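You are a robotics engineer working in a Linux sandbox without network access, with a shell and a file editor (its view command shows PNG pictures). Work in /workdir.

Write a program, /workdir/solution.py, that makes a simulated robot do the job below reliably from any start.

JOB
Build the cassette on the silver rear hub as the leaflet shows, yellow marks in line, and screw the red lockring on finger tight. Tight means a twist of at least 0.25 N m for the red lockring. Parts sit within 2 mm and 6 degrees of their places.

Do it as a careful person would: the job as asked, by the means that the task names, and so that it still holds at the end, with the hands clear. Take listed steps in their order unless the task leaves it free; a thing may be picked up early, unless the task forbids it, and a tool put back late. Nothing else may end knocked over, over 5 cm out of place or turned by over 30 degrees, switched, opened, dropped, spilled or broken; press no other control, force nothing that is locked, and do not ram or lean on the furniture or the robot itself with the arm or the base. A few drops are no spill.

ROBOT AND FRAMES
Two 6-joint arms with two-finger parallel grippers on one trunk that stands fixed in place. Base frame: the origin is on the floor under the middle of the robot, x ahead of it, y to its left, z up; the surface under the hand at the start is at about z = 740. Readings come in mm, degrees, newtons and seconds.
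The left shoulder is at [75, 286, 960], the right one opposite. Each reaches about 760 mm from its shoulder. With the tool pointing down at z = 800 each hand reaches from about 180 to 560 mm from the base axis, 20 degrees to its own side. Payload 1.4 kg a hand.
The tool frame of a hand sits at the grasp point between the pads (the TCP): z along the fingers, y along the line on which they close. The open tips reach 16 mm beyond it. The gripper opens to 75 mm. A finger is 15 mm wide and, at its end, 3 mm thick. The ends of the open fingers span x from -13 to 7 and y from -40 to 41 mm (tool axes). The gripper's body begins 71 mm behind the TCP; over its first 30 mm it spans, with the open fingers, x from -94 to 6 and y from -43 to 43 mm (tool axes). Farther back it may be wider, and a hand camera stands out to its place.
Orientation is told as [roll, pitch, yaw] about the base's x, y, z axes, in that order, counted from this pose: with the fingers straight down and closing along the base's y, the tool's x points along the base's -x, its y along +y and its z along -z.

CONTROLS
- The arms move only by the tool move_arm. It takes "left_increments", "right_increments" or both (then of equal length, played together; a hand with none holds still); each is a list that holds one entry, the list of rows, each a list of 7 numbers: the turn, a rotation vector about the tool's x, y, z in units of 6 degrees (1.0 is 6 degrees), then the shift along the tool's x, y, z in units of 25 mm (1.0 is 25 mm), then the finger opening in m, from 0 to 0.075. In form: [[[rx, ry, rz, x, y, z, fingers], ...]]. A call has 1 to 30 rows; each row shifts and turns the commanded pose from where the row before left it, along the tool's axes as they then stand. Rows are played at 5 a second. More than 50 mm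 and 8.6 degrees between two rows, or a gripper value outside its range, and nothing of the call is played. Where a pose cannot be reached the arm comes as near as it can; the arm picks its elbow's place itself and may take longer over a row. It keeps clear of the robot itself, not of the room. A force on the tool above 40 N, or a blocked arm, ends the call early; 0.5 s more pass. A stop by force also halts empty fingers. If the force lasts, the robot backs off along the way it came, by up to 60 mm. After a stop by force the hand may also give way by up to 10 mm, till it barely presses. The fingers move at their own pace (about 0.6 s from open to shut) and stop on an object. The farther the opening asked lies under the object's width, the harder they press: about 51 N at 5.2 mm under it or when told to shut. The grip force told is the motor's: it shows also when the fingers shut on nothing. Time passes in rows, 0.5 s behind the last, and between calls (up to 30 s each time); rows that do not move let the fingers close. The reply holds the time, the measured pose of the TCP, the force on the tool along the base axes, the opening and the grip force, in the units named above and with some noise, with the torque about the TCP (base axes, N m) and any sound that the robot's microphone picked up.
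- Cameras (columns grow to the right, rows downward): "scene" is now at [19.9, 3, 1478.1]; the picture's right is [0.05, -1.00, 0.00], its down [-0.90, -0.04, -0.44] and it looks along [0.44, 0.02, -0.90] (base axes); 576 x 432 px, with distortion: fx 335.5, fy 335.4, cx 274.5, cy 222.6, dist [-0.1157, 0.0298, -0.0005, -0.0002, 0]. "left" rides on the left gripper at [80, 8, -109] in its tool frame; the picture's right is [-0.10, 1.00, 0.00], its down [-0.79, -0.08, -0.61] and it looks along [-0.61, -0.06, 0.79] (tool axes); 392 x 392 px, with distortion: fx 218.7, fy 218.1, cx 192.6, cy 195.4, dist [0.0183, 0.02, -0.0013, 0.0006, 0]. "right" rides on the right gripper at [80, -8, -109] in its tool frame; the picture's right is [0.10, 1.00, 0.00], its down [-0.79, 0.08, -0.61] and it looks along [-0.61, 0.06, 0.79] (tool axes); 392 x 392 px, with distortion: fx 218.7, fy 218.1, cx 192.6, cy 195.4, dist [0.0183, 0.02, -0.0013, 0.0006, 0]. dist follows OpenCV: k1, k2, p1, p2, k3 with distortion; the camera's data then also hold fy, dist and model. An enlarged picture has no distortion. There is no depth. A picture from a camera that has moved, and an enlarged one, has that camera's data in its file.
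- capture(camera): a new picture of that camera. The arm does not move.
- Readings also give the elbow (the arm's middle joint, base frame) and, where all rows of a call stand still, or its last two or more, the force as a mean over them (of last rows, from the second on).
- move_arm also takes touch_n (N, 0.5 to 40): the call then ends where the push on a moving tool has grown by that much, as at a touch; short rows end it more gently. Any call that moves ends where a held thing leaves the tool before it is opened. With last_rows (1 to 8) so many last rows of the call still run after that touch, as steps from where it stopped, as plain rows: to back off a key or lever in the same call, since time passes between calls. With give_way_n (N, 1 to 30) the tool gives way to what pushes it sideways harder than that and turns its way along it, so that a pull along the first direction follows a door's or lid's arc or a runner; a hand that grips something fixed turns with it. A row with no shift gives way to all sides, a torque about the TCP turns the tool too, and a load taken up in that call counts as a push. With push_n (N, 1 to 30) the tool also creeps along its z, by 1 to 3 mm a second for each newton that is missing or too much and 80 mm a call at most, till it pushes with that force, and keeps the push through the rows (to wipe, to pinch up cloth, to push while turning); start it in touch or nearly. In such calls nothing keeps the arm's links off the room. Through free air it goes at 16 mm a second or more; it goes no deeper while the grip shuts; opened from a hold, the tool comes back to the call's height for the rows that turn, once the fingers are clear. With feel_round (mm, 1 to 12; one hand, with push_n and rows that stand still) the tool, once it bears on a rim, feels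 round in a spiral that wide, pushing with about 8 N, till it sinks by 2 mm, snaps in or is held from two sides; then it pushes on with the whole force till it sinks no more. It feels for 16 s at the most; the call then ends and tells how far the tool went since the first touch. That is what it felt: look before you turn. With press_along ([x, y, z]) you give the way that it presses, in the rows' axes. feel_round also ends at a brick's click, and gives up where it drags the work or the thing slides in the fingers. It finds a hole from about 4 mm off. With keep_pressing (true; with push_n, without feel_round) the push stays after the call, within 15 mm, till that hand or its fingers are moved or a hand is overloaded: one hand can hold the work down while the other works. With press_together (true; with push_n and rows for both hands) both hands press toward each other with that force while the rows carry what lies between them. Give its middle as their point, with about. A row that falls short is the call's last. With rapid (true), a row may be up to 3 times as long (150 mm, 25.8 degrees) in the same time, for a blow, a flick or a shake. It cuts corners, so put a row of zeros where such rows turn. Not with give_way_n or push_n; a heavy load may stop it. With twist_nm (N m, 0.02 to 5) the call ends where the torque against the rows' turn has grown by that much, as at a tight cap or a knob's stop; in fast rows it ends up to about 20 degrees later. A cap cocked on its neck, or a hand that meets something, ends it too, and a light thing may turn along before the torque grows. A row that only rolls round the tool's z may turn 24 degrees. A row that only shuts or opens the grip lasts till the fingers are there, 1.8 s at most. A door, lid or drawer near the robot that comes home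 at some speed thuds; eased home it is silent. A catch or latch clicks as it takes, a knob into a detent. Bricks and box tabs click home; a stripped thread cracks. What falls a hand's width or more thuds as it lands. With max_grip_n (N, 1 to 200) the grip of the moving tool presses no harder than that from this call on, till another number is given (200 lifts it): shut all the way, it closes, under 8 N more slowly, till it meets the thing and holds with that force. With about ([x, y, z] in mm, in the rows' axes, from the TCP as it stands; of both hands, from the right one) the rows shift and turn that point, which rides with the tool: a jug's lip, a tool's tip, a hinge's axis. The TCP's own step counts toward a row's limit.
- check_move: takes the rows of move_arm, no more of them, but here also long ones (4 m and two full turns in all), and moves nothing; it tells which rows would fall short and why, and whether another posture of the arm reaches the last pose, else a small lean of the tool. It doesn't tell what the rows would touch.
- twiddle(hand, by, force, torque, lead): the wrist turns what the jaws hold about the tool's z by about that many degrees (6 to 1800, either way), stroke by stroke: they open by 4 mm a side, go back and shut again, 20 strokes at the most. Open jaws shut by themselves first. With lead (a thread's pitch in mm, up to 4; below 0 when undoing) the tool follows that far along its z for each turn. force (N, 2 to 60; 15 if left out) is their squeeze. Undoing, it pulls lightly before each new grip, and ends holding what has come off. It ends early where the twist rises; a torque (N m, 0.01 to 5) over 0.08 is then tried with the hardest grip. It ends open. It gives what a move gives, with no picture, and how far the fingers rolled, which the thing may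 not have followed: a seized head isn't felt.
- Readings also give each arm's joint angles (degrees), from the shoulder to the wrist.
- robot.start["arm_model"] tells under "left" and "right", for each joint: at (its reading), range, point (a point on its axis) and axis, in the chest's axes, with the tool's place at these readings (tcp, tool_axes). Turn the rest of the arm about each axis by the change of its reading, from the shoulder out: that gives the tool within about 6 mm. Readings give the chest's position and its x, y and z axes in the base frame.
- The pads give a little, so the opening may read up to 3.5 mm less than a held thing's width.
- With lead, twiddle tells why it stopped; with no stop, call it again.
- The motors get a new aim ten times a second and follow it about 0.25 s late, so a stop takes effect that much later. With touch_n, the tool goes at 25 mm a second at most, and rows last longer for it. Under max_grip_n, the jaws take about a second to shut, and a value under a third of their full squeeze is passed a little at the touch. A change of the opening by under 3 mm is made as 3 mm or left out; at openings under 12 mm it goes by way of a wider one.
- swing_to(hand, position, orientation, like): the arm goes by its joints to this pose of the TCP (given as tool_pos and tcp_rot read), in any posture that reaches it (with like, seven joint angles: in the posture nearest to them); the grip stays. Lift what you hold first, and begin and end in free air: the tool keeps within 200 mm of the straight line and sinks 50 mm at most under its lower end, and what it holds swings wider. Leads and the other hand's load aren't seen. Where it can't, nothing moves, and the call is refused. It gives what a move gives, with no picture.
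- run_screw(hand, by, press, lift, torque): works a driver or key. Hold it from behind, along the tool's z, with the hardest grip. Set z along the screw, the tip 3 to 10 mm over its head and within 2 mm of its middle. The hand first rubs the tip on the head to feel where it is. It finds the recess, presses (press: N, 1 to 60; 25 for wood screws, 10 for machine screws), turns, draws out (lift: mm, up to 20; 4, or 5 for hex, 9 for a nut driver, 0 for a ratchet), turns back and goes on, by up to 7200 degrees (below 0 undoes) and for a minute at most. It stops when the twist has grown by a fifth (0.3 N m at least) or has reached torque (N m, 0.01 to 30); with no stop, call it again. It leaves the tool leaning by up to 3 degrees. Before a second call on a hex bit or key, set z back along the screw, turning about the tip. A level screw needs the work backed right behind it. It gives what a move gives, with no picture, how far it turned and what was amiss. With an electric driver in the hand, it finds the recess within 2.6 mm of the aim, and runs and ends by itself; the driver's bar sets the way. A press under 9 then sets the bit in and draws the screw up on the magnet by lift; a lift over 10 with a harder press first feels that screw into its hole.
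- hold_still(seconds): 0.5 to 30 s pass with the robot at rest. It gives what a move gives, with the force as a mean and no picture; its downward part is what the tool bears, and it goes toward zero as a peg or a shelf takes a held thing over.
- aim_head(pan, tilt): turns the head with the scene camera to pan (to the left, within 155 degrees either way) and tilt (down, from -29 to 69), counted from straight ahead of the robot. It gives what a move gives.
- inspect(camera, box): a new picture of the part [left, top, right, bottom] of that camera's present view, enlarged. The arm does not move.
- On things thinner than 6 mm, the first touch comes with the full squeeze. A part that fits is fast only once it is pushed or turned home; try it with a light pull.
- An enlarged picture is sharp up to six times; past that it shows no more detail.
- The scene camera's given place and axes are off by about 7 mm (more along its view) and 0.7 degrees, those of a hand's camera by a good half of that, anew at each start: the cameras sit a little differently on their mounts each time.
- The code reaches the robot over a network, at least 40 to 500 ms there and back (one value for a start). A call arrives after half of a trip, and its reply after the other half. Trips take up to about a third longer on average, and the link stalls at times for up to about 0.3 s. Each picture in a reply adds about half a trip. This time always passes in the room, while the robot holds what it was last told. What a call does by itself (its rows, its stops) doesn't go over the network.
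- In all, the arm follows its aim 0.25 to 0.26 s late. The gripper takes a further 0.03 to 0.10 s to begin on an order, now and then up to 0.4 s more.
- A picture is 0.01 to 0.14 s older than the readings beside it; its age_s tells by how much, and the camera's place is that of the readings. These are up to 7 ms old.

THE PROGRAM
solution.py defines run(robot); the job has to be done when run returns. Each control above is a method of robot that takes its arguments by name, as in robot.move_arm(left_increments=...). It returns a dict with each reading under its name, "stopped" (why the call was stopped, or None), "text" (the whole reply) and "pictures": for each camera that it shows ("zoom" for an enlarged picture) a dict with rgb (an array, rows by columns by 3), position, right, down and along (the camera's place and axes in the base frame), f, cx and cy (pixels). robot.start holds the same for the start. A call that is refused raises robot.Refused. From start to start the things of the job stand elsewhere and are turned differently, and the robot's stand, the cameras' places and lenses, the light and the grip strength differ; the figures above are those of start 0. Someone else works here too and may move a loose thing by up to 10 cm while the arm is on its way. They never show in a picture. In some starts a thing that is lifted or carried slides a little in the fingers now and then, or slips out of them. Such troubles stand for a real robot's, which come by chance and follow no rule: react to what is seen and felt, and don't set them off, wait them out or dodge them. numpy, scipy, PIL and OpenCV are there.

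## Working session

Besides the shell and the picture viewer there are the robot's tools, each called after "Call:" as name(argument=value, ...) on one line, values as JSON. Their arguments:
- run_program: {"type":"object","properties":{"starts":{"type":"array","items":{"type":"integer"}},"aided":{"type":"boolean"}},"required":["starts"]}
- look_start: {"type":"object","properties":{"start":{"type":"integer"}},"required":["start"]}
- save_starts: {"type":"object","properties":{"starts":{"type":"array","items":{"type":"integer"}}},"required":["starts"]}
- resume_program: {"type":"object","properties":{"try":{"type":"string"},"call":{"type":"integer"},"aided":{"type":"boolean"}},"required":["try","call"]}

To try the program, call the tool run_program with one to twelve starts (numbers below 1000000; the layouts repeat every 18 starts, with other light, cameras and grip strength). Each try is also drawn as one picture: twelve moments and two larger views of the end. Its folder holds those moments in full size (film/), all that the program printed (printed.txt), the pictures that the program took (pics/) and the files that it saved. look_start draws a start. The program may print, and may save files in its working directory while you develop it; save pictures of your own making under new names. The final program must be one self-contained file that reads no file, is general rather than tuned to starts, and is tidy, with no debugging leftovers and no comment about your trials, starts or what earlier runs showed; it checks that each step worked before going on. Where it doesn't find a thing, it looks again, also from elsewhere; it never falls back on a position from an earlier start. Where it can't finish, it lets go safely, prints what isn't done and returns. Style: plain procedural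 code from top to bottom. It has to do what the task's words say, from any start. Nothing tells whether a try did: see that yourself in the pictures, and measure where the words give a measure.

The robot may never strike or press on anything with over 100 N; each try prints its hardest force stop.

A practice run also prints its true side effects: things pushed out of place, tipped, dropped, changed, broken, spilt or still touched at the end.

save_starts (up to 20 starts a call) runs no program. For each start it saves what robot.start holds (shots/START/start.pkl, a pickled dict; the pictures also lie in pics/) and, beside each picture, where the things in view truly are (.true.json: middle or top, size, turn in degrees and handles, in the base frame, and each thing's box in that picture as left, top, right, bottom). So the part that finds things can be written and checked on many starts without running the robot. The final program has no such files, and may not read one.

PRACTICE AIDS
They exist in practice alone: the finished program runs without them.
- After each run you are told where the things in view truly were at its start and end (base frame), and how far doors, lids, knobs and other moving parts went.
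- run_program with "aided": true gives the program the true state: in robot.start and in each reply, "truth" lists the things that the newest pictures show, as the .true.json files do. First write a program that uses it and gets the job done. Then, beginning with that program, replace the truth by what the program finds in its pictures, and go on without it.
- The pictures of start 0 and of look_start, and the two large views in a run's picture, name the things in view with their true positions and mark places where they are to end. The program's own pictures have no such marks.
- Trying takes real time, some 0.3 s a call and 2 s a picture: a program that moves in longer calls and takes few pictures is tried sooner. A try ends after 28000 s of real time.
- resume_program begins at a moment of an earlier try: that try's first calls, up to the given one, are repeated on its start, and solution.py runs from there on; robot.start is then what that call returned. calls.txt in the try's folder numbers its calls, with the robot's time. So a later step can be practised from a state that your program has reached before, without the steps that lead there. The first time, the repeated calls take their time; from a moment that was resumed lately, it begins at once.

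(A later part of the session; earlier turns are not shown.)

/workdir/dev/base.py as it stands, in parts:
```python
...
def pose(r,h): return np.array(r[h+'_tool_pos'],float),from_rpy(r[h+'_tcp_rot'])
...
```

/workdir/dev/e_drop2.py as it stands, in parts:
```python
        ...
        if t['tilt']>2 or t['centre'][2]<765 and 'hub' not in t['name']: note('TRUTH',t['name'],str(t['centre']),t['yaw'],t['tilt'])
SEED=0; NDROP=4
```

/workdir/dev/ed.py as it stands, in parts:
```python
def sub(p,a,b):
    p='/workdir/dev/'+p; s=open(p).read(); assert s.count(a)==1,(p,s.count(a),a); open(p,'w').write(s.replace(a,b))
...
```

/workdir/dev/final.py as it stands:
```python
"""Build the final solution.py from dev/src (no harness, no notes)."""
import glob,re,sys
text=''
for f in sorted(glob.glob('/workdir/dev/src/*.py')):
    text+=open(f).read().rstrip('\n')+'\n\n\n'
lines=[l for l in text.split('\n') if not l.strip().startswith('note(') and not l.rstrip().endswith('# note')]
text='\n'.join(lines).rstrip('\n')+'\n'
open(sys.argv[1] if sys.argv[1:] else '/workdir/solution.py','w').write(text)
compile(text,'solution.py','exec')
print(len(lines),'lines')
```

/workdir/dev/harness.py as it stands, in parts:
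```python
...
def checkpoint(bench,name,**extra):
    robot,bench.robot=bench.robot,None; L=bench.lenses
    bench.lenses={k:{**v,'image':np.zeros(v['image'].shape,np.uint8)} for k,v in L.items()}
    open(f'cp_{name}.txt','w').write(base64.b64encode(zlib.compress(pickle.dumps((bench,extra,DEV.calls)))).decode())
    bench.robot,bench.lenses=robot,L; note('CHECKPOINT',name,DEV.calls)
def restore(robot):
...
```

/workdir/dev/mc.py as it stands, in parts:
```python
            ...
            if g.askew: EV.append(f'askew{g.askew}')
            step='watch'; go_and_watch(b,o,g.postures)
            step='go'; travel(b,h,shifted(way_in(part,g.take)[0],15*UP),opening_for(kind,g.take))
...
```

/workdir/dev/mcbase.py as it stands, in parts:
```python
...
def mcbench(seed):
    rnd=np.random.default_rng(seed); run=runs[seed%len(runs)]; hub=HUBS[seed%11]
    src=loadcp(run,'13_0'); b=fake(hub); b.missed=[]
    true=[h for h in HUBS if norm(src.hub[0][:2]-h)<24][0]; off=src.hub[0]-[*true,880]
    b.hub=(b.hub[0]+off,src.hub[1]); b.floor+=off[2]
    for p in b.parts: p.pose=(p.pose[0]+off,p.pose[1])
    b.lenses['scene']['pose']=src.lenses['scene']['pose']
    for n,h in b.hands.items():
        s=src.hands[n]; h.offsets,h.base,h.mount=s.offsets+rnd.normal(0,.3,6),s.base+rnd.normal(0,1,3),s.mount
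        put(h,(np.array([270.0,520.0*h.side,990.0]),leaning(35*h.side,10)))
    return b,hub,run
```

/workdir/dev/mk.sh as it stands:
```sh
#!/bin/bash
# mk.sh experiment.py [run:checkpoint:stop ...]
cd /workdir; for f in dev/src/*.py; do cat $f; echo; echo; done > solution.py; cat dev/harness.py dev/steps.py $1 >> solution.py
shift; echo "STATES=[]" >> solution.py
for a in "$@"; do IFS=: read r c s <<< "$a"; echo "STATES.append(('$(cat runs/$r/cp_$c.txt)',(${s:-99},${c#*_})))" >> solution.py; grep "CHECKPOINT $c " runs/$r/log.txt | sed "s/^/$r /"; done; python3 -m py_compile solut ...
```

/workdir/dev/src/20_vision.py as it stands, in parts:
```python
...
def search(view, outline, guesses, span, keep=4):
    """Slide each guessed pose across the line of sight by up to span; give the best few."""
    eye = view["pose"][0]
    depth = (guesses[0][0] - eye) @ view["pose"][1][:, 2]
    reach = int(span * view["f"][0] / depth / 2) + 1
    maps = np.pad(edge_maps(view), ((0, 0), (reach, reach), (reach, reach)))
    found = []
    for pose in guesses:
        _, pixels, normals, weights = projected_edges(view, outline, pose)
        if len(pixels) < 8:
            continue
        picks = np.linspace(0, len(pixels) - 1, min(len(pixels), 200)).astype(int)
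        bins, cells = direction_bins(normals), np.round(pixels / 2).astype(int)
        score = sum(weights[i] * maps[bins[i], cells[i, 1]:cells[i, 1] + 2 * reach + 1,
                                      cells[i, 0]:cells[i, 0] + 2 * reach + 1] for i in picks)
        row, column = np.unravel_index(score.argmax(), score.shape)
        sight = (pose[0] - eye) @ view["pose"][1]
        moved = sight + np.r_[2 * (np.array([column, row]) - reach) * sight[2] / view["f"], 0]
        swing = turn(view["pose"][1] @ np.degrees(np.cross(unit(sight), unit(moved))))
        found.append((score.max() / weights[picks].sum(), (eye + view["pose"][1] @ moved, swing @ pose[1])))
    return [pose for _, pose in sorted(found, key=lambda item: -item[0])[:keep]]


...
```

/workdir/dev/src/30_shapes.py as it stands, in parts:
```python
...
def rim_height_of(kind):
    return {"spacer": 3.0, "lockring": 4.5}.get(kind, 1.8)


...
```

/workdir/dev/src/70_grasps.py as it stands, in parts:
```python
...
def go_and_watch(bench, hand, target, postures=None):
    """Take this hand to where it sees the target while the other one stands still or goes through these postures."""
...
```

```bash
cd /workdir; cat dev/steps.py | head -30; cat dev/fake.py; cat dev/dv.py; cat dev/ed.py; cat dev/stat.py; cat dev/t32.py
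```

```text
_nb=new_bench
def new_bench(robot): return _nb(Counting(robot))
LAY={28:(15,325,-78),24:(20,170,-105),21:(-145,335,-70),19:(-130,210,-98),15:(-145,100,-108),17:(30,-140,-76),11:(35,-243,-102),13:(35,-335,-81)}
HUBS=[(435,-5),(485,-5),(435,-55),(485,95),(435,45),(535,-55),(485,-55),(535,45),(535,-5),(485,-105),(435,95)]
def fake(hub):
    b=new_bench(SimpleNamespace(start=pickle.load(open('shots/0/start.pkl','rb'))))
    b.hub=(np.array([*hub,880.]),about('z',180)); H=np.array([*hub,0.])
    b.parts=[SimpleNamespace(kind=N,pose=(H+(x,y,773.8 if N==11 else 770.8),about('z',a-90))) for N,(x,y,a) in LAY.items()]
    b.parts+=[SimpleNamespace(kind='spacer',pose=(H+(x,y,773.8),about('z',180))) for x in(-75,-160) for y in(-125,-200,-275)]
    b.parts+=[SimpleNamespace(kind='lockring',pose=(H+(-110,-350,771),about('z',180)))]
    b.floor=749
    return b
import sys,glob,json,pickle,time
sys.path.insert(0,'/workdir/dev')
for f in sorted(glob.glob('/workdir/dev/src/*.py')): exec(compile(open(f).read(),f,'exec'))
from plot import panel,grid
from PIL import Image
np.set_printoptions(precision=2,suppress=True,linewidth=180)
def loadpic(f):
    p=json.load(open(f.replace('.png','.json')))
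    p={k:(np.array(v) if isinstance(v,list) else v) for k,v in p.items()}
    p['rgb']=np.array(Image.open(f).convert('RGB')); return p
def loadview(f):
    p=loadpic(f); return make_view(p,camera_pose(p))
def overlay(view,items,sc=1.5,gam=.7,rad=6):
    im=cv2.resize(((view['image']/255.)**gam*255).astype(np.uint8),None,fx=sc,fy=sc,interpolation=cv2.INTER_CUBIC)
    for outline,pose in items:
        P,u,n,w=projected_edges(view,outline,pose)
        if not len(P): continue
        o,s=nearest_edges(view,u,n,1.5)
        for a,b,c in zip(u,o,s):
            cv2.circle(im,tuple(int(round((v+.5)*sc*8-4)) for v in a),rad,(0,255,0) if abs(b)<.8 and c>.3 else (255,0,0),-1,cv2.LINE_AA,3)
    return im
def fit_shape(views,poses,make,th,free,slack,reaches=(3,2,1.5,1.5)):
    """alternate: linearised joint fit of shape and poses"""
    th=dict(th); poses=list(poses)
    for reach in reaches:
        rows=[];nv=len(views);nf=len(free)
        for j,(v,p) in enumerate(zip(views,poses)):
            eye=(v['pose'][0]-p[0])@p[1]; E=make(th)(eye)
            X=E[:,:3]@p[1].T+p[0]; u=project(v,X); t=project(v,X+.01*E[:,3:6]@p[1].T)-u; n=unit(t[:,::-1]*[1,-1]+1e-12)
            ok=in_picture(v,u,3)&(E[:,6]>0)
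            o,s=nearest_edges(v,u,n,reach)
            pull=np.column_stack([((project(v,X+d)-u)*n).sum(1)*100 for d in np.eye(3)*.01])
            J=np.zeros((len(X),nf+6*nv)); J[:,nf+6*j:nf+6*j+6]=np.c_[pull,np.radians(np.cross(X-p[0],pull))]
            for k,key in enumerate(free):
                t2=dict(th);t2[key]+=1e-6; E2=make(t2)(eye)
                J[:,k]=(((E2[:,:3]-E[:,:3])@p[1].T)*pull).sum(1)*1e6
            rows.append(np.c_[J,o,s*E[:,6]][ok])
        A=np.vstack(rows);J,o,w=A[:,:-2],A[:,-2],A[:,-1];x=np.zeros(J.shape[1])
        K=np.diag(np.r_[np.ones(nf)*.3,np.tile(1/np.array(slack,float)**2,nv)])
        for sp in np.geomspace(reach,.4,8):
            W=J.T*(w/(1+((o-J@x)/sp)**2)**1.5); x=np.linalg.solve(W@J+K,W@o)
        for k,key in enumerate(free): th[key]=float(th[key]+x[k])
        poses=[(p[0]+x[nf+6*j:][:3],turn(x[nf+6*j+3:][:3])@p[1]) for j,p in enumerate(poses)]
    print({k:round(v,2) for k,v in th.items()},'share',round(float((w*(abs(o-J@x)<.8)).sum()/w.sum()),2))
    return th,poses
def loadfit(run,n):
    R=sorted(glob.glob(f'/workdir/runs/{run}*'))[0]
    v,im,poses=pickle.load(open(f'{R}/fit_{n:03d}.pkl','rb')); v['image']=im.astype(np.float32); v['hidden']=None; return v,poses[0] if poses else None
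def loadcp(run,name):
    import zlib,base64
    R=sorted(glob.glob(f'/workdir/runs/{run}*'))[0]
    return pickle.loads(zlib.decompress(base64.b64decode(open(f'{R}/cp_{name}.txt').read())))[0]
def note(*a): pass
def sub(p,a,b):
    p='/workdir/dev/'+p; s=open(p).read(); assert s.count(a)==1,(p,s.count(a),a); open(p,'w').write(s.replace(a,b))
def redef(p,name,new):
    import re
    p='/workdir/dev/'+p; s=open(p).read()
    m=re.search(r'^def '+name+r'\(.*?(?=^\S|\Z)',s.replace('\ndef '+name+'(','\ndef '+name+'('),re.S|re.M) if 0 else None
    i=s.index('def '+name+'(') if s.startswith('def '+name+'(') else s.index('\ndef '+name+'(')+1
    m=re.compile(r'\n(?=[^\s])').search(s,i); j=m.start()+1 if m else len(s)
    tail='\n\n\n' if m else '\n'
    open(p,'w').write(s[:i]+(new.strip('\n')+tail if new.strip() else '')+s[j:])
import sys,glob,re,numpy as np
np.set_printoptions(precision=1,suppress=True,linewidth=200)
def vecs(l): return [np.array(v.split(),float) for v in re.findall(r'\[([-\d. e+]+)\]',l[l.index(']')+1:])]
for R in sorted(glob.glob(f'/workdir/runs/{sys.argv[1]}*')):
    out=[];kind=None;mins={};first=False;L=0
    for l in open(R+'/log.txt'):
        w=l.split()
        if len(w)<3: continue
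        if w[2]=='PART': kind=w[3]; first=True; L=0
        m=re.search(r'\] (held|sight|hub hand|hub scene|seated|ring) #(\d+) ([\d.]+)',l)
        if m:
            k,n,s=m.group(1),m.group(2),float(m.group(3))
            if s<mins.get(k,(9,))[0]: mins[k]=(s,n)
            if k=='held':
                d=vecs(l)[0]
                lim=(16,6) if first and kind in('28','24','21','19') else (3,3)
                if np.linalg.norm(d[:3])>lim[0] or np.linalg.norm(d[3:5 if kind in('spacer','lockring') else 6])>lim[1]: out.append(f'{kind}#{n}{"f"*first}{d}')
                first=False
            if k=='seated':
                a,b=vecs(l)
                if abs(a[2])>1.5 or np.linalg.norm(b[:2])>2.5: out.append(f'SEAT {kind}#{n} {a[2]} {b[:2]}')
        if w[2]=='lower' and w[3]=='-8':
            L+=1
            if L>3: out.append(f'L{kind}')
    print(R[-7:],' '.join(f'{k} {s}#{n}' for k,(s,n) in mins.items())); print('    ',re.sub(r' +',' ','; '.join(out)))
exec(open('dev/mcbase.py').read())
# check the wall grasp's geometry, then plan for parts that lean on their own pedestal
for g in fallen_grasps(21):
    if abs(bearing(-g.take[1][:,0]))<1 and abs(g.take[1][2,0])<.01:
        print(g.bore_side,[g.take[0]+g.take[1]@(np.array([1,s*g.width/2,16])) for s in (1,-1)])
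def leaning_part(b,home,kind,az,d,tilt):
    R=turn(polar(tilt,az+90))@home.pose[1]; p=SimpleNamespace(kind=kind,pose=(home.pose[0]+polar(d,az),R))
    p.pose=shifted(p.pose,(b.floor-lowest_of(p))*UP); return p
for seed in eval(sys.argv[1]):
    b,hub,run=mcbench(seed); b.homes=[SimpleNamespace(kind=p.kind,pose=p.pose) for p in b.parts]; rnd=np.random.default_rng(seed); out=[]
    for kind in LEAFLET_ORDER:
        part=min((p for p in b.parts if p.kind==kind),key=lambda p:norm(p.pose[0]-b.hub[0]))
        b.parts=[p for p in b.parts if p is not part]; x,y,l=part.pose[0]; b.posts+=[(x,y,l+2,14.5),(x,y,l-rim_height_of(kind),20)]
        az=bearing(b.hub[0]-part.pose[0])+rnd.normal(0,40)
        tilt={28:19,24:22,21:25,19:27,17:29,15:33,13:37,11:40}.get(kind,43)
        f=leaning_part(b,part,kind,az,rnd.uniform(12,20),tilt)
        try: g=plan_retrieval(b,f,part); out.append(f"{str(kind)[:2]}:{g.info[2]:.1f}"+f'd{g.info[4]:.0f}'*bool(g.bore_side)+f"t{g.info[5]:.0f}"*bool(g.info[5]>1))
        except Trouble as t: out.append(f'{str(kind)[:2]}:NONE')
        b.stack.append(kind)
    print(seed,hub,*out,flush=True)
```

```bash
cd /workdir; cat > /tmp/e.py <<'EOF'
import sys; sys.path.insert(0,'/workdir/dev')
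from ed import *
sub('harness.py',"""    open(f'cp_{name}.txt','w').write(""","""    P=bench.parts; bench.parts=[SimpleNamespace(kind=p.kind,pose=p.pose) for p in P]
    open(f'cp_{name}.txt','w').write(""")
sub('harness.py',"bench.robot,bench.lenses=robot,L;","bench.robot,bench.lenses,bench.parts=robot,L,P;")
sub('mc.py',"go_and_watch(b,o,g.postures)","go_and_watch(b,o,b.hub[0],g.postures)")
sub('mc.py',"; x,y,l=part.pose[0]; b.posts+=[(x,y,l+2,14.5),(x,y,l-rim_height_of(kind),20)]","")
sub('mcbase.py',"    b.lenses['scene']['pose']=","    b.homes=[SimpleNamespace(kind=p.kind,pose=p.pose) for p in b.parts]\n    b.lenses['scene']['pose']=")
sub('e_drop2.py',"TRIES=5\n","")
sub('e_drop2.py',"SEED=0; NDROP=4","SEED=1; NDROP=4")
sub('src/20_vision.py',"""    depth = (guesses[0][0] - eye) @ view["pose"][1][:, 2]
""","""    if not guesses:
        return []
    depth = (guesses[0][0] - eye) @ view["pose"][1][:, 2]
""")
EOF
python3 /tmp/e.py; time python3 dev/mc.py "range(0,4)"; python3 dev/final.py /tmp/final.py; python3 dev/lint.py /tmp/final.py
```

```text
0 (435, -5) start48 13 5/21:room6,tier2
1 (485, -5) start49 12 
2 (435, -55) start50 14 5/21:askew18,r-3 9/17:tier2
3 (485, 95) start51 10 
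2230 lines
unused local finger_outline {'eye'}
unused local pick {None}
unused local take_fallen {None}
unused local retrieve {None}
unused ['run']
real	0m49.777s
user	0m49.646s
sys	0m0.112s
```

```bash
cd /workdir; dev/mk.sh dev/e_drop2.py
```

```text
(no output)
```

Call:
run_program(starts=[90,91,92,93,94,95,97,98,99,103], aided=true)

```text
start 90: the program crashed; ended at 370 s after 200 calls; force stops 0; side effects: none; picture: runs/053_start90/film.png
truly, at the start (base frame, mm): twenty-eight-tooth sprocket middle [450.0, 320.0, 770.0], turned -78.0 degrees; black spacer ring middle [275.0, -130.0, 772.0], turned -90.0 degrees; twenty-four-tooth sprocket middle [455.0, 165.0, 770.0], turned -105.0 degrees; black spacer ring middle [275.0, -205.0, 772.0], turned -90.0 degrees; twenty-one-tooth sprocket middle [290.0, 330.0, 770.0], turned -70.0 degrees; black spacer ring middle [275.0, -280.0, 772.0], turned -90.0 degrees; nineteen-tooth sprocket middle [305.0, 205.0, 770.0], turned -98.0 degrees; black spacer ring middle [360.0, -130.0, 772.0], turned -90.0 degrees; seventeen-tooth sprocket middle [465.0, -145.0, 770.0], turned -76.0 degrees; black spacer ring middle [360.0, -205.0, 772.0], turned -90.0 degrees; fifteen-tooth sprocket middle [290.0, 95.0, 770.0], turned -108.0 degrees; black spacer ring middle [360.0, -280.0, 772.0], turned -90.0 degrees; thirteen-tooth sprocket middle [470.0, -340.0, 770.0], turned -81.0 degrees; eleven-tooth sprocket middle [470.0, -248.0, 771.0], turned -102.0 degrees; red lockring middle [325.0, -355.0, 766.0], turned -90.0 degrees; cassette job board middle [375.0, -5.0, 756.0], turned -90.0 degrees
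truly, at the end (base frame, mm): twenty-eight-tooth sprocket middle [435.0, -5.0, 848.0], turned -90.0 degrees; black spacer ring middle [288.0, -119.0, 765.0], turned -80.0 degrees; twenty-four-tooth sprocket middle [435.0, -5.0, 853.0], turned -90.0 degrees; black spacer ring middle [275.0, -205.0, 772.0], turned -90.0 degrees; twenty-one-tooth sprocket middle [290.0, 330.0, 770.0], turned -70.0 degrees; black spacer ring middle [275.0, -280.0, 772.0], turned -90.0 degrees; nineteen-tooth sprocket middle [305.0, 205.0, 770.0], turned -98.0 degrees; black spacer ring middle [435.0, -5.0, 850.0], turned -90.0 degrees; seventeen-tooth sprocket middle [465.0, -145.0, 770.0], turned -76.0 degrees; black spacer ring middle [360.0, -205.0, 772.0], turned -90.0 degrees; fifteen-tooth sprocket middle [290.0, 95.0, 770.0], turned -108.0 degrees; black spacer ring middle [360.0, -280.0, 772.0], turned -90.0 degrees; thirteen-tooth sprocket middle [470.0, -340.0, 770.0], turned -81.0 degrees; eleven-tooth sprocket middle [470.0, -248.0, 771.0], turned -102.0 degrees; red lockring middle [325.0, -355.0, 766.0], turned -90.0 degrees
Looking again, because forced drop.
Traceback (most recent call last):
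  File "solution.py", line 2260, in run
    work_through(bench)
    ~~~~~~~~~~~~^^^^^^^
  File "solution.py", line 2237, in work_through
    take_stock(bench)
    ~~~~~~~~~~^^^^^^^
  File "solution.py", line 2185, in take_stock
    survey(bench)
    ~~~~~~^^^^^^^
  File "solution.py", line 2162, in survey
    search_from_head(bench, kinds, [part for part in found if not at_home(bench, part)])
    ~~~~~~~~~~~~~~~~^^^^^^^^^^^^^^^^^^^^^^^^^^^^^^^^^^^^^^^^^^^^^^^^^^^^^^^^^^^^^^^^^^^^
  File "solution.py", line 1593, in search_from_head
    find_fallen(bench, "scene", home.kind, places)
    ~~~~~~~~~~~^^^^^^^^^^^^^^^^^^^^^^^^^^^^^^^^^^^
  File "solution.py", line 1576, in find_fallen
    bench.parts += [part] * found
                   ~~~~~~~^~~~~~~
TypeError: can't multiply sequence by non-int of type 'numpy.bool'

start 91: the program crashed; ended at 844 s after 467 calls; force stops 0; side effects: none; picture: runs/053_start91/film.png
truly, at the start (base frame, mm): twenty-eight-tooth sprocket middle [500.0, 320.0, 770.0], turned -78.0 degrees; black spacer ring middle [325.0, -130.0, 772.0], turned -90.0 degrees; twenty-four-tooth sprocket middle [505.0, 165.0, 770.0], turned -105.0 degrees; black spacer ring middle [325.0, -205.0, 772.0], turned -90.0 degrees; twenty-one-tooth sprocket middle [340.0, 330.0, 770.0], turned -70.0 degrees; black spacer ring middle [325.0, -280.0, 772.0], turned -90.0 degrees; nineteen-tooth sprocket middle [355.0, 205.0, 770.0], turned -98.0 degrees; black spacer ring middle [410.0, -130.0, 772.0], turned -90.0 degrees; seventeen-tooth sprocket middle [515.0, -145.0, 770.0], turned -76.0 degrees; black spacer ring middle [410.0, -205.0, 772.0], turned -90.0 degrees; fifteen-tooth sprocket middle [340.0, 95.0, 770.0], turned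 -108.0 degrees; black spacer ring middle [410.0, -280.0, 772.0], turned -90.0 degrees; thirteen-tooth sprocket middle [520.0, -340.0, 770.0], turned -81.0 degrees; eleven-tooth sprocket middle [520.0, -248.0, 771.0], turned -102.0 degrees; red lockring middle [375.0, -355.0, 766.0], turned -90.0 degrees; cassette job board middle [425.0, -5.0, 756.0], turned -90.0 degrees
truly, at the end (base frame, mm): twenty-eight-tooth sprocket middle [485.0, -5.0, 848.0], turned -90.0 degrees; black spacer ring middle [485.0, -5.0, 855.0], turned -90.0 degrees; twenty-four-tooth sprocket middle [485.0, -5.0, 853.0], turned -90.0 degrees; black spacer ring middle [485.0, -5.0, 864.0], turned -89.0 degrees; twenty-one-tooth sprocket middle [485.0, -5.0, 857.0], turned -90.0 degrees; black spacer ring middle [325.0, -280.0, 772.0], turned -90.0 degrees; nineteen-tooth sprocket middle [485.0, -5.0, 862.0], turned -90.0 degrees; black spacer ring middle [485.0, -5.0, 850.0], turned -89.0 degrees; seventeen-tooth sprocket middle [485.0, -5.0, 867.0], turned -90.0 degrees; black spacer ring middle [485.0, -5.0, 860.0], turned -89.0 degrees; fifteen-tooth sprocket middle [340.0, 95.0, 770.0], turned -108.0 degrees; black spacer ring middle [365.0, -292.0, 750.0], turned -60.0 degrees; thirteen-tooth sprocket middle [520.0, -340.0, 770.0], turned -81.0 degrees; eleven-tooth sprocket middle [520.0, -248.0, 771.0], turned -102.0 degrees; red lockring middle [375.0, -355.0, 766.0], turned -90.0 degrees
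Looking again, because forced drop.
Traceback (most recent call last):
  File "solution.py", line 2260, in run
    work_through(bench)
    ~~~~~~~~~~~~^^^^^^^
  File "solution.py", line 2237, in work_through
    take_stock(bench)
    ~~~~~~~~~~^^^^^^^
  File "solution.py", line 2185, in take_stock
    survey(bench)
    ~~~~~~^^^^^^^
  File "solution.py", line 2162, in survey
    search_from_head(bench, kinds, [part for part in found if not at_home(bench, part)])
    ~~~~~~~~~~~~~~~~^^^^^^^^^^^^^^^^^^^^^^^^^^^^^^^^^^^^^^^^^^^^^^^^^^^^^^^^^^^^^^^^^^^^
  File "solution.py", line 1593, in search_from_head
    find_fallen(bench, "scene", home.kind, places)
    ~~~~~~~~~~~^^^^^^^^^^^^^^^^^^^^^^^^^^^^^^^^^^^
  File "solution.py", line 1576, in find_fallen
    bench.parts += [part] * found
                   ~~~~~~~^~~~~~~
TypeError: can't multiply sequence by non-int of type 'numpy.bool'

start 92: the program crashed; ended at 410 s after 249 calls; force stops 0; side effects: none; picture: runs/053_start92/film.png
truly, at the start (base frame, mm): twenty-eight-tooth sprocket middle [450.0, 270.0, 770.0], turned -78.0 degrees; black spacer ring middle [275.0, -180.0, 772.0], turned -90.0 degrees; twenty-four-tooth sprocket middle [455.0, 115.0, 770.0], turned -105.0 degrees; black spacer ring middle [275.0, -255.0, 772.0], turned -90.0 degrees; twenty-one-tooth sprocket middle [290.0, 280.0, 770.0], turned -70.0 degrees; black spacer ring middle [275.0, -330.0, 772.0], turned -90.0 degrees; nineteen-tooth sprocket middle [305.0, 155.0, 770.0], turned -98.0 degrees; black spacer ring middle [360.0, -180.0, 772.0], turned -90.0 degrees; seventeen-tooth sprocket middle [465.0, -195.0, 770.0], turned -76.0 degrees; black spacer ring middle [360.0, -255.0, 772.0], turned -90.0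 degrees; fifteen-tooth sprocket middle [290.0, 45.0, 770.0], turned -108.0 degrees; black spacer ring middle [360.0, -330.0, 772.0], turned -90.0 degrees; thirteen-tooth sprocket middle [470.0, -390.0, 770.0], turned -81.0 degrees; eleven-tooth sprocket middle [470.0, -298.0, 771.0], turned -102.0 degrees; red lockring middle [325.0, -405.0, 766.0], turned -90.0 degrees; cassette job board middle [375.0, -55.0, 756.0], turned -90.0 degrees
truly, at the end (base frame, mm): twenty-eight-tooth sprocket middle [435.0, -55.0, 848.0], turned -90.0 degrees; black spacer ring middle [435.0, -55.0, 855.0], turned -88.0 degrees; twenty-four-tooth sprocket middle [435.0, -55.0, 853.0], turned -90.0 degrees; black spacer ring middle [275.0, -255.0, 772.0], turned -90.0 degrees; twenty-one-tooth sprocket middle [296.0, 270.0, 769.0], turned -60.0 degrees; black spacer ring middle [275.0, -330.0, 772.0], turned -90.0 degrees; nineteen-tooth sprocket middle [305.0, 155.0, 770.0], turned -98.0 degrees; black spacer ring middle [435.0, -55.0, 850.0], turned -88.0 degrees; seventeen-tooth sprocket middle [465.0, -195.0, 770.0], turned -76.0 degrees; black spacer ring middle [360.0, -255.0, 772.0], turned -90.0 degrees; fifteen-tooth sprocket middle [290.0, 45.0, 770.0], turned -108.0 degrees; black spacer ring middle [360.0, -330.0, 772.0], turned -90.0 degrees; thirteen-tooth sprocket middle [470.0, -390.0, 770.0], turned -81.0 degrees; eleven-tooth sprocket middle [470.0, -298.0, 771.0], turned -102.0 degrees; red lockring middle [325.0, -405.0, 766.0], turned -90.0 degrees
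Looking again, because forced drop.
Traceback (most recent call last):
  File "solution.py", line 2260, in run
    work_through(bench)
    ~~~~~~~~~~~~^^^^^^^
  File "solution.py", line 2237, in work_through
    take_stock(bench)
    ~~~~~~~~~~^^^^^^^
  File "solution.py", line 2185, in take_stock
    survey(bench)
    ~~~~~~^^^^^^^
  File "solution.py", line 2162, in survey
    search_from_head(bench, kinds, [part for part in found if not at_home(bench, part)])
    ~~~~~~~~~~~~~~~~^^^^^^^^^^^^^^^^^^^^^^^^^^^^^^^^^^^^^^^^^^^^^^^^^^^^^^^^^^^^^^^^^^^^
  File "solution.py", line 1593, in search_from_head
    find_fallen(bench, "scene", home.kind, places)
    ~~~~~~~~~~~^^^^^^^^^^^^^^^^^^^^^^^^^^^^^^^^^^^
  File "solution.py", line 1576, in find_fallen
    bench.parts += [part] * found
                   ~~~~~~~^~~~~~~
TypeError: can't multiply sequence by non-int of type 'numpy.bool'

start 93: the program crashed; ended at 509 s after 322 calls; force stops 0; side effects: none; picture: runs/053_start93/film.png
truly, at the start (base frame, mm): twenty-eight-tooth sprocket middle [500.0, 420.0, 770.0], turned -78.0 degrees; black spacer ring middle [325.0, -30.0, 772.0], turned -90.0 degrees; twenty-four-tooth sprocket middle [505.0, 265.0, 770.0], turned -105.0 degrees; black spacer ring middle [325.0, -105.0, 772.0], turned -90.0 degrees; twenty-one-tooth sprocket middle [340.0, 430.0, 770.0], turned -70.0 degrees; black spacer ring middle [325.0, -180.0, 772.0], turned -90.0 degrees; nineteen-tooth sprocket middle [355.0, 305.0, 770.0], turned -98.0 degrees; black spacer ring middle [410.0, -30.0, 772.0], turned -90.0 degrees; seventeen-tooth sprocket middle [515.0, -45.0, 770.0], turned -76.0 degrees; black spacer ring middle [410.0, -105.0, 772.0], turned -90.0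 degrees; fifteen-tooth sprocket middle [340.0, 195.0, 770.0], turned -108.0 degrees; black spacer ring middle [410.0, -180.0, 772.0], turned -90.0 degrees; thirteen-tooth sprocket middle [520.0, -240.0, 770.0], turned -81.0 degrees; eleven-tooth sprocket middle [520.0, -148.0, 771.0], turned -102.0 degrees; red lockring middle [375.0, -255.0, 766.0], turned -90.0 degrees; cassette job board middle [425.0, 95.0, 756.0], turned -90.0 degrees
truly, at the end (base frame, mm): twenty-eight-tooth sprocket middle [485.0, 95.0, 848.0], turned -90.0 degrees; black spacer ring middle [485.0, 95.0, 855.0], turned -91.0 degrees; twenty-four-tooth sprocket middle [485.0, 95.0, 853.0], turned -90.0 degrees; black spacer ring middle [325.0, -105.0, 772.0], turned -90.0 degrees; twenty-one-tooth sprocket middle [338.0, 417.0, 768.0], turned -79.0 degrees; black spacer ring middle [325.0, -180.0, 772.0], turned -90.0 degrees; nineteen-tooth sprocket middle [355.0, 305.0, 770.0], turned -98.0 degrees; black spacer ring middle [485.0, 95.0, 850.0], turned -92.0 degrees; seventeen-tooth sprocket middle [515.0, -45.0, 770.0], turned -76.0 degrees; black spacer ring middle [410.0, -105.0, 772.0], turned -90.0 degrees; fifteen-tooth sprocket middle [340.0, 195.0, 770.0], turned -108.0 degrees; black spacer ring middle [410.0, -180.0, 772.0], turned -90.0 degrees; thirteen-tooth sprocket middle [520.0, -240.0, 770.0], turned -81.0 degrees; eleven-tooth sprocket middle [520.0, -148.0, 771.0], turned -102.0 degrees; red lockring middle [375.0, -255.0, 766.0], turned -90.0 degrees
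Looking again, because forced drop.
Looking again, because forced drop.
Traceback (most recent call last):
  File "solution.py", line 2260, in run
    work_through(bench)
    ~~~~~~~~~~~~^^^^^^^
  File "solution.py", line 2237, in work_through
    take_stock(bench)
    ~~~~~~~~~~^^^^^^^
  File "solution.py", line 2185, in take_stock
    survey(bench)
    ~~~~~~^^^^^^^
  File "solution.py", line 2162, in survey
    search_from_head(bench, kinds, [part for part in found if not at_home(bench, part)])
    ~~~~~~~~~~~~~~~~^^^^^^^^^^^^^^^^^^^^^^^^^^^^^^^^^^^^^^^^^^^^^^^^^^^^^^^^^^^^^^^^^^^^
  File "solution.py", line 1593, in search_from_head
    find_fallen(bench, "scene", home.kind, places)
    ~~~~~~~~~~~^^^^^^^^^^^^^^^^^^^^^^^^^^^^^^^^^^^
  File "solution.py", line 1576, in find_fallen
    bench.parts += [part] * found
                   ~~~~~~~^~~~~~~
TypeError: can't multiply sequence by non-int of type 'numpy.bool'

start 94: the program crashed; ended at 426 s after 201 calls; force stops 0; side effects: none; picture: runs/053_start94/film.png
truly, at the start (base frame, mm): twenty-eight-tooth sprocket middle [450.0, 370.0, 770.0], turned -78.0 degrees; black spacer ring middle [275.0, -80.0, 772.0], turned -90.0 degrees; twenty-four-tooth sprocket middle [455.0, 215.0, 770.0], turned -105.0 degrees; black spacer ring middle [275.0, -155.0, 772.0], turned -90.0 degrees; twenty-one-tooth sprocket middle [290.0, 380.0, 770.0], turned -70.0 degrees; black spacer ring middle [275.0, -230.0, 772.0], turned -90.0 degrees; nineteen-tooth sprocket middle [305.0, 255.0, 770.0], turned -98.0 degrees; black spacer ring middle [360.0, -80.0, 772.0], turned -90.0 degrees; seventeen-tooth sprocket middle [465.0, -95.0, 770.0], turned -76.0 degrees; black spacer ring middle [360.0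, -155.0, 772.0], turned -90.0 degrees; fifteen-tooth sprocket middle [290.0, 145.0, 770.0], turned -108.0 degrees; black spacer ring middle [360.0, -230.0, 772.0], turned -90.0 degrees; thirteen-tooth sprocket middle [470.0, -290.0, 770.0], turned -81.0 degrees; eleven-tooth sprocket middle [470.0, -198.0, 771.0], turned -102.0 degrees; red lockring middle [325.0, -305.0, 766.0], turned -90.0 degrees; silver rear hub middle [435.0, 45.0, 819.0], turned -90.0 degrees
truly, at the end (base frame, mm): twenty-eight-tooth sprocket middle [435.0, 45.0, 848.0], turned -90.0 degrees; black spacer ring middle [282.0, -73.0, 767.0], turned -70.0 degrees; twenty-four-tooth sprocket middle [435.0, 45.0, 853.0], turned -90.0 degrees; black spacer ring middle [275.0, -155.0, 772.0], turned -90.0 degrees; twenty-one-tooth sprocket middle [290.0, 380.0, 770.0], turned -70.0 degrees; black spacer ring middle [275.0, -230.0, 772.0], turned -90.0 degrees; nineteen-tooth sprocket middle [305.0, 255.0, 770.0], turned -98.0 degrees; black spacer ring middle [435.0, 45.0, 850.0], turned -92.0 degrees; seventeen-tooth sprocket middle [465.0, -95.0, 770.0], turned -76.0 degrees; black spacer ring middle [360.0, -155.0, 772.0], turned -90.0 degrees; fifteen-tooth sprocket middle [290.0, 145.0, 770.0], turned -108.0 degrees; black spacer ring middle [360.0, -230.0, 772.0], turned -90.0 degrees; thirteen-tooth sprocket middle [470.0, -290.0, 770.0], turned -81.0 degrees; eleven-tooth sprocket middle [470.0, -198.0, 771.0], turned -102.0 degrees; red lockring middle [325.0, -305.0, 766.0], turned -90.0 degrees
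Looking again, because forced drop.
Traceback (most recent call last):
  File "solution.py", line 2260, in run
    work_through(bench)
    ~~~~~~~~~~~~^^^^^^^
  File "solution.py", line 2237, in work_through
    take_stock(bench)
    ~~~~~~~~~~^^^^^^^
  File "solution.py", line 2185, in take_stock
    survey(bench)
    ~~~~~~^^^^^^^
  File "solution.py", line 2162, in survey
    search_from_head(bench, kinds, [part for part in found if not at_home(bench, part)])
    ~~~~~~~~~~~~~~~~^^^^^^^^^^^^^^^^^^^^^^^^^^^^^^^^^^^^^^^^^^^^^^^^^^^^^^^^^^^^^^^^^^^^
  File "solution.py", line 1593, in search_from_head
    find_fallen(bench, "scene", home.kind, places)
    ~~~~~~~~~~~^^^^^^^^^^^^^^^^^^^^^^^^^^^^^^^^^^^
  File "solution.py", line 1576, in find_fallen
    bench.parts += [part] * found
                   ~~~~~~~^~~~~~~
TypeError: can't multiply sequence by non-int of type 'numpy.bool'

start 95: the program crashed; ended at 629 s after 318 calls; force stops 0; side effects: none; picture: runs/053_start95/film.png
truly, at the start (base frame, mm): twenty-eight-tooth sprocket middle [450.0, 320.0, 770.0], turned -78.0 degrees; black spacer ring middle [275.0, -130.0, 772.0], turned -90.0 degrees; twenty-four-tooth sprocket middle [455.0, 165.0, 770.0], turned -105.0 degrees; black spacer ring middle [275.0, -205.0, 772.0], turned -90.0 degrees; twenty-one-tooth sprocket middle [290.0, 330.0, 770.0], turned -70.0 degrees; black spacer ring middle [275.0, -280.0, 772.0], turned -90.0 degrees; nineteen-tooth sprocket middle [305.0, 205.0, 770.0], turned -98.0 degrees; black spacer ring middle [360.0, -130.0, 772.0], turned -90.0 degrees; seventeen-tooth sprocket middle [465.0, -145.0, 770.0], turned -76.0 degrees; black spacer ring middle [360.0, -205.0, 772.0], turned -90.0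 degrees; fifteen-tooth sprocket middle [290.0, 95.0, 770.0], turned -108.0 degrees; black spacer ring middle [360.0, -280.0, 772.0], turned -90.0 degrees; thirteen-tooth sprocket middle [470.0, -340.0, 770.0], turned -81.0 degrees; eleven-tooth sprocket middle [470.0, -248.0, 771.0], turned -102.0 degrees; red lockring middle [325.0, -355.0, 766.0], turned -90.0 degrees; cassette job board middle [375.0, -5.0, 756.0], turned -90.0 degrees
truly, at the end (base frame, mm): twenty-eight-tooth sprocket middle [435.0, -5.0, 848.0], turned -90.0 degrees; black spacer ring middle [435.0, -5.0, 855.0], turned -89.0 degrees; twenty-four-tooth sprocket middle [435.0, -5.0, 853.0], turned -89.0 degrees; black spacer ring middle [275.0, -205.0, 772.0], turned -90.0 degrees; twenty-one-tooth sprocket middle [435.0, -5.0, 857.0], turned -90.0 degrees; black spacer ring middle [275.0, -280.0, 772.0], turned -90.0 degrees; nineteen-tooth sprocket middle [305.0, 205.0, 770.0], turned -98.0 degrees; black spacer ring middle [435.0, -5.0, 850.0], turned -90.0 degrees; seventeen-tooth sprocket middle [465.0, -145.0, 770.0], turned -76.0 degrees; black spacer ring middle [368.0, -161.0, 763.0], turned 68.0 degrees; fifteen-tooth sprocket middle [290.0, 95.0, 770.0], turned -108.0 degrees; black spacer ring middle [360.0, -280.0, 772.0], turned -90.0 degrees; thirteen-tooth sprocket middle [470.0, -340.0, 770.0], turned -81.0 degrees; eleven-tooth sprocket middle [470.0, -248.0, 771.0], turned -102.0 degrees; red lockring middle [325.0, -355.0, 766.0], turned -90.0 degrees
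Looking again, because forced drop.
Traceback (most recent call last):
  File "solution.py", line 2260, in run
    work_through(bench)
    ~~~~~~~~~~~~^^^^^^^
  File "solution.py", line 2237, in work_through
    take_stock(bench)
    ~~~~~~~~~~^^^^^^^
  File "solution.py", line 2185, in take_stock
    survey(bench)
    ~~~~~~^^^^^^^
  File "solution.py", line 2162, in survey
    search_from_head(bench, kinds, [part for part in found if not at_home(bench, part)])
    ~~~~~~~~~~~~~~~~^^^^^^^^^^^^^^^^^^^^^^^^^^^^^^^^^^^^^^^^^^^^^^^^^^^^^^^^^^^^^^^^^^^^
  File "solution.py", line 1593, in search_from_head
    find_fallen(bench, "scene", home.kind, places)
    ~~~~~~~~~~~^^^^^^^^^^^^^^^^^^^^^^^^^^^^^^^^^^^
  File "solution.py", line 1576, in find_fallen
    bench.parts += [part] * found
                   ~~~~~~~^~~~~~~
TypeError: can't multiply sequence by non-int of type 'numpy.bool'

start 97: the program crashed; ended at 670 s after 357 calls; force stops 0; side effects: none; picture: runs/053_start97/film.png
truly, at the start (base frame, mm): twenty-eight-tooth sprocket middle [500.0, 270.0, 770.0], turned -78.0 degrees; black spacer ring middle [325.0, -180.0, 772.0], turned -90.0 degrees; twenty-four-tooth sprocket middle [505.0, 115.0, 770.0], turned -105.0 degrees; black spacer ring middle [325.0, -255.0, 772.0], turned -90.0 degrees; twenty-one-tooth sprocket middle [340.0, 280.0, 770.0], turned -70.0 degrees; black spacer ring middle [325.0, -330.0, 772.0], turned -90.0 degrees; nineteen-tooth sprocket middle [355.0, 155.0, 770.0], turned -98.0 degrees; black spacer ring middle [410.0, -180.0, 772.0], turned -90.0 degrees; seventeen-tooth sprocket middle [515.0, -195.0, 770.0], turned -76.0 degrees; black spacer ring middle [410.0, -255.0, 772.0], turned -90.0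 degrees; fifteen-tooth sprocket middle [340.0, 45.0, 770.0], turned -108.0 degrees; black spacer ring middle [410.0, -330.0, 772.0], turned -90.0 degrees; thirteen-tooth sprocket middle [520.0, -390.0, 770.0], turned -81.0 degrees; eleven-tooth sprocket middle [520.0, -298.0, 771.0], turned -102.0 degrees; red lockring middle [375.0, -405.0, 766.0], turned -90.0 degrees; cassette job board middle [425.0, -55.0, 756.0], turned -90.0 degrees
truly, at the end (base frame, mm): twenty-eight-tooth sprocket middle [485.0, -55.0, 848.0], turned -90.0 degrees; twenty-four-tooth sprocket middle [485.0, -55.0, 853.0], turned -90.0 degrees; black spacer ring middle [321.0, -254.0, 773.0], turned -95.0 degrees; twenty-one-tooth sprocket middle [485.0, -55.0, 857.0], turned -90.0 degrees; black spacer ring middle [325.0, -330.0, 772.0], turned -90.0 degrees; nineteen-tooth sprocket middle [485.0, -55.0, 862.0], turned -90.0 degrees; seventeen-tooth sprocket middle [515.0, -195.0, 770.0], turned -76.0 degrees; fifteen-tooth sprocket middle [340.0, 45.0, 770.0], turned -108.0 degrees; black spacer ring middle [410.0, -330.0, 772.0], turned -90.0 degrees; thirteen-tooth sprocket middle [520.0, -390.0, 770.0], turned -81.0 degrees; eleven-tooth sprocket middle [520.0, -298.0, 771.0], turned -102.0 degrees; red lockring middle [375.0, -405.0, 766.0], turned -90.0 degrees
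Looking again, because forced drop.
Traceback (most recent call last):
  File "solution.py", line 2260, in run
    work_through(bench)
    ~~~~~~~~~~~~^^^^^^^
  File "solution.py", line 2237, in work_through
    take_stock(bench)
    ~~~~~~~~~~^^^^^^^
  File "solution.py", line 2185, in take_stock
    survey(bench)
    ~~~~~~^^^^^^^
  File "solution.py", line 2162, in survey
    search_from_head(bench, kinds, [part for part in found if not at_home(bench, part)])
    ~~~~~~~~~~~~~~~~^^^^^^^^^^^^^^^^^^^^^^^^^^^^^^^^^^^^^^^^^^^^^^^^^^^^^^^^^^^^^^^^^^^^
  File "solution.py", line 1593, in search_from_head
    find_fallen(bench, "scene", home.kind, places)
    ~~~~~~~~~~~^^^^^^^^^^^^^^^^^^^^^^^^^^^^^^^^^^^
  File "solution.py", line 1576, in find_fallen
    bench.parts += [part] * found
                   ~~~~~~~^~~~~~~
TypeError: can't multiply sequence by non-int of type 'numpy.bool'

start 98: the program crashed; ended at 148 s after 114 calls; force stops 0; side effects: none; picture: runs/053_start98/film.png
truly, at the start (base frame, mm): twenty-eight-tooth sprocket middle [550.0, 370.0, 770.0], turned -78.0 degrees; black spacer ring middle [375.0, -80.0, 772.0], turned -90.0 degrees; twenty-four-tooth sprocket middle [555.0, 215.0, 770.0], turned -105.0 degrees; black spacer ring middle [375.0, -155.0, 772.0], turned -90.0 degrees; twenty-one-tooth sprocket middle [390.0, 380.0, 770.0], turned -70.0 degrees; black spacer ring middle [375.0, -230.0, 772.0], turned -90.0 degrees; nineteen-tooth sprocket middle [405.0, 255.0, 770.0], turned -98.0 degrees; black spacer ring middle [460.0, -80.0, 772.0], turned -90.0 degrees; seventeen-tooth sprocket middle [565.0, -95.0, 770.0], turned -76.0 degrees; black spacer ring middle [460.0, -155.0, 772.0], turned -90.0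 degrees; fifteen-tooth sprocket middle [390.0, 145.0, 770.0], turned -108.0 degrees; black spacer ring middle [460.0, -230.0, 772.0], turned -90.0 degrees; thirteen-tooth sprocket middle [570.0, -290.0, 770.0], turned -81.0 degrees; eleven-tooth sprocket middle [570.0, -198.0, 771.0], turned -102.0 degrees; red lockring middle [425.0, -305.0, 766.0], turned -90.0 degrees; cassette job board middle [475.0, 45.0, 756.0], turned -90.0 degrees
truly, at the end (base frame, mm): twenty-eight-tooth sprocket middle [550.0, 365.0, 771.0], turned -72.0 degrees; black spacer ring middle [375.0, -80.0, 772.0], turned -90.0 degrees; twenty-four-tooth sprocket middle [555.0, 215.0, 770.0], turned -105.0 degrees; black spacer ring middle [375.0, -155.0, 772.0], turned -90.0 degrees; twenty-one-tooth sprocket middle [390.0, 380.0, 770.0], turned -70.0 degrees; black spacer ring middle [375.0, -230.0, 772.0], turned -90.0 degrees; nineteen-tooth sprocket middle [405.0, 255.0, 770.0], turned -98.0 degrees; black spacer ring middle [460.0, -80.0, 772.0], turned -90.0 degrees; seventeen-tooth sprocket middle [565.0, -95.0, 770.0], turned -76.0 degrees; black spacer ring middle [460.0, -155.0, 772.0], turned -90.0 degrees; fifteen-tooth sprocket middle [390.0, 145.0, 770.0], turned -108.0 degrees; black spacer ring middle [460.0, -230.0, 772.0], turned -90.0 degrees; thirteen-tooth sprocket middle [570.0, -290.0, 770.0], turned -81.0 degrees; eleven-tooth sprocket middle [570.0, -198.0, 771.0], turned -102.0 degrees; red lockring middle [425.0, -305.0, 766.0], turned -90.0 degrees
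Looking again, because forced drop.
Traceback (most recent call last):
  File "solution.py", line 2260, in run
    work_through(bench)
    ~~~~~~~~~~~~^^^^^^^
  File "solution.py", line 2237, in work_through
    take_stock(bench)
    ~~~~~~~~~~^^^^^^^
  File "solution.py", line 2185, in take_stock
    survey(bench)
    ~~~~~~^^^^^^^
  File "solution.py", line 2162, in survey
    search_from_head(bench, kinds, [part for part in found if not at_home(bench, part)])
    ~~~~~~~~~~~~~~~~^^^^^^^^^^^^^^^^^^^^^^^^^^^^^^^^^^^^^^^^^^^^^^^^^^^^^^^^^^^^^^^^^^^^
  File "solution.py", line 1593, in search_from_head
    find_fallen(bench, "scene", home.kind, places)
    ~~~~~~~~~~~^^^^^^^^^^^^^^^^^^^^^^^^^^^^^^^^^^^
  File "solution.py", line 1576, in find_fallen
    bench.parts += [part] * found
                   ~~~~~~~^~~~~~~
TypeError: can't multiply sequence by non-int of type 'numpy.bool'

start 99: the program crashed; ended at 474 s after 275 calls; force stops 0; side effects: none; picture: runs/053_start99/film.png
truly, at the start (base frame, mm): twenty-eight-tooth sprocket middle [550.0, 320.0, 770.0], turned -78.0 degrees; black spacer ring middle [375.0, -130.0, 772.0], turned -90.0 degrees; twenty-four-tooth sprocket middle [555.0, 165.0, 770.0], turned -105.0 degrees; black spacer ring middle [375.0, -205.0, 772.0], turned -90.0 degrees; twenty-one-tooth sprocket middle [390.0, 330.0, 770.0], turned -70.0 degrees; black spacer ring middle [375.0, -280.0, 772.0], turned -90.0 degrees; nineteen-tooth sprocket middle [405.0, 205.0, 770.0], turned -98.0 degrees; black spacer ring middle [460.0, -130.0, 772.0], turned -90.0 degrees; seventeen-tooth sprocket middle [565.0, -145.0, 770.0], turned -76.0 degrees; black spacer ring middle [460.0, -205.0, 772.0], turned -90.0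 degrees; fifteen-tooth sprocket middle [390.0, 95.0, 770.0], turned -108.0 degrees; black spacer ring middle [460.0, -280.0, 772.0], turned -90.0 degrees; eleven-tooth sprocket middle [570.0, -248.0, 771.0], turned -102.0 degrees; red lockring middle [425.0, -355.0, 766.0], turned -90.0 degrees; cassette job board middle [475.0, -5.0, 756.0], turned -90.0 degrees; silver rear hub middle [535.0, -5.0, 819.0], turned -90.0 degrees
truly, at the end (base frame, mm): twenty-eight-tooth sprocket middle [535.0, -5.0, 848.0], turned -90.0 degrees; twenty-four-tooth sprocket middle [535.0, -5.0, 853.0], turned -90.0 degrees; black spacer ring middle [375.0, -205.0, 772.0], turned -90.0 degrees; twenty-one-tooth sprocket middle [535.0, -5.0, 857.0], turned -90.0 degrees; black spacer ring middle [375.0, -280.0, 772.0], turned -90.0 degrees; nineteen-tooth sprocket middle [405.0, 205.0, 770.0], turned -98.0 degrees; seventeen-tooth sprocket middle [565.0, -145.0, 770.0], turned -76.0 degrees; black spacer ring middle [414.0, -215.0, 750.0], turned -69.0 degrees; fifteen-tooth sprocket middle [390.0, 95.0, 770.0], turned -108.0 degrees; black spacer ring middle [460.0, -280.0, 772.0], turned -90.0 degrees; thirteen-tooth sprocket middle [570.0, -340.0, 770.0], turned -81.0 degrees; eleven-tooth sprocket middle [570.0, -248.0, 771.0], turned -102.0 degrees; red lockring middle [425.0, -355.0, 766.0], turned -90.0 degrees
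Looking again, because forced drop.
Traceback (most recent call last):
  File "solution.py", line 2260, in run
    work_through(bench)
    ~~~~~~~~~~~~^^^^^^^
  File "solution.py", line 2237, in work_through
    take_stock(bench)
    ~~~~~~~~~~^^^^^^^
  File "solution.py", line 2185, in take_stock
    survey(bench)
    ~~~~~~^^^^^^^
  File "solution.py", line 2162, in survey
    search_from_head(bench, kinds, [part for part in found if not at_home(bench, part)])
    ~~~~~~~~~~~~~~~~^^^^^^^^^^^^^^^^^^^^^^^^^^^^^^^^^^^^^^^^^^^^^^^^^^^^^^^^^^^^^^^^^^^^
  File "solution.py", line 1593, in search_from_head
    find_fallen(bench, "scene", home.kind, places)
    ~~~~~~~~~~~^^^^^^^^^^^^^^^^^^^^^^^^^^^^^^^^^^^
  File "solution.py", line 1576, in find_fallen
    bench.parts += [part] * found
                   ~~~~~~~^~~~~~~
TypeError: can't multiply sequence by non-int of type 'numpy.bool'

start 103: the program crashed; ended at 323 s after 174 calls; force stops 0; side effects: none; picture: runs/053_start103/film.png
truly, at the start (base frame, mm): twenty-eight-tooth sprocket middle [450.0, 420.0, 770.0], turned -78.0 degrees; black spacer ring middle [275.0, -30.0, 772.0], turned -90.0 degrees; twenty-four-tooth sprocket middle [455.0, 265.0, 770.0], turned -105.0 degrees; black spacer ring middle [275.0, -105.0, 772.0], turned -90.0 degrees; twenty-one-tooth sprocket middle [290.0, 430.0, 770.0], turned -70.0 degrees; black spacer ring middle [275.0, -180.0, 772.0], turned -90.0 degrees; nineteen-tooth sprocket middle [305.0, 305.0, 770.0], turned -98.0 degrees; black spacer ring middle [360.0, -30.0, 772.0], turned -90.0 degrees; seventeen-tooth sprocket middle [465.0, -45.0, 770.0], turned -76.0 degrees; black spacer ring middle [360.0, -105.0, 772.0], turned -90.0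 degrees; fifteen-tooth sprocket middle [290.0, 195.0, 770.0], turned -108.0 degrees; black spacer ring middle [360.0, -180.0, 772.0], turned -90.0 degrees; thirteen-tooth sprocket middle [470.0, -240.0, 770.0], turned -81.0 degrees; eleven-tooth sprocket middle [470.0, -148.0, 771.0], turned -102.0 degrees; red lockring middle [325.0, -255.0, 766.0], turned -90.0 degrees; silver rear hub middle [435.0, 95.0, 819.0], turned -90.0 degrees
truly, at the end (base frame, mm): twenty-eight-tooth sprocket middle [435.0, 95.0, 848.0], turned -90.0 degrees; black spacer ring middle [275.0, -30.0, 772.0], turned -90.0 degrees; twenty-four-tooth sprocket middle [452.0, 273.0, 770.0], turned -107.0 degrees; black spacer ring middle [275.0, -105.0, 772.0], turned -90.0 degrees; twenty-one-tooth sprocket middle [290.0, 430.0, 770.0], turned -70.0 degrees; black spacer ring middle [275.0, -180.0, 772.0], turned -90.0 degrees; nineteen-tooth sprocket middle [305.0, 305.0, 770.0], turned -98.0 degrees; black spacer ring middle [435.0, 95.0, 850.0], turned -90.0 degrees; seventeen-tooth sprocket middle [465.0, -45.0, 770.0], turned -76.0 degrees; black spacer ring middle [360.0, -105.0, 772.0], turned -90.0 degrees; fifteen-tooth sprocket middle [290.0, 195.0, 770.0], turned -108.0 degrees; black spacer ring middle [360.0, -180.0, 772.0], turned -90.0 degrees; thirteen-tooth sprocket middle [470.0, -240.0, 770.0], turned -81.0 degrees; eleven-tooth sprocket middle [470.0, -148.0, 771.0], turned -102.0 degrees; red lockring middle [325.0, -255.0, 766.0], turned -90.0 degrees
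Looking again, because forced drop.
Traceback (most recent call last):
  File "solution.py", line 2260, in run
    work_through(bench)
    ~~~~~~~~~~~~^^^^^^^
  File "solution.py", line 2237, in work_through
    take_stock(bench)
    ~~~~~~~~~~^^^^^^^
  File "solution.py", line 2185, in take_stock
    survey(bench)
    ~~~~~~^^^^^^^
  File "solution.py", line 2162, in survey
    search_from_head(bench, kinds, [part for part in found if not at_home(bench, part)])
    ~~~~~~~~~~~~~~~~^^^^^^^^^^^^^^^^^^^^^^^^^^^^^^^^^^^^^^^^^^^^^^^^^^^^^^^^^^^^^^^^^^^^
  File "solution.py", line 1593, in search_from_head
    find_fallen(bench, "scene", home.kind, places)
    ~~~~~~~~~~~^^^^^^^^^^^^^^^^^^^^^^^^^^^^^^^^^^^
  File "solution.py", line 1576, in find_fallen
    bench.parts += [part] * found
                   ~~~~~~~^~~~~~~
TypeError: can't multiply sequence by non-int of type 'numpy.bool'
```

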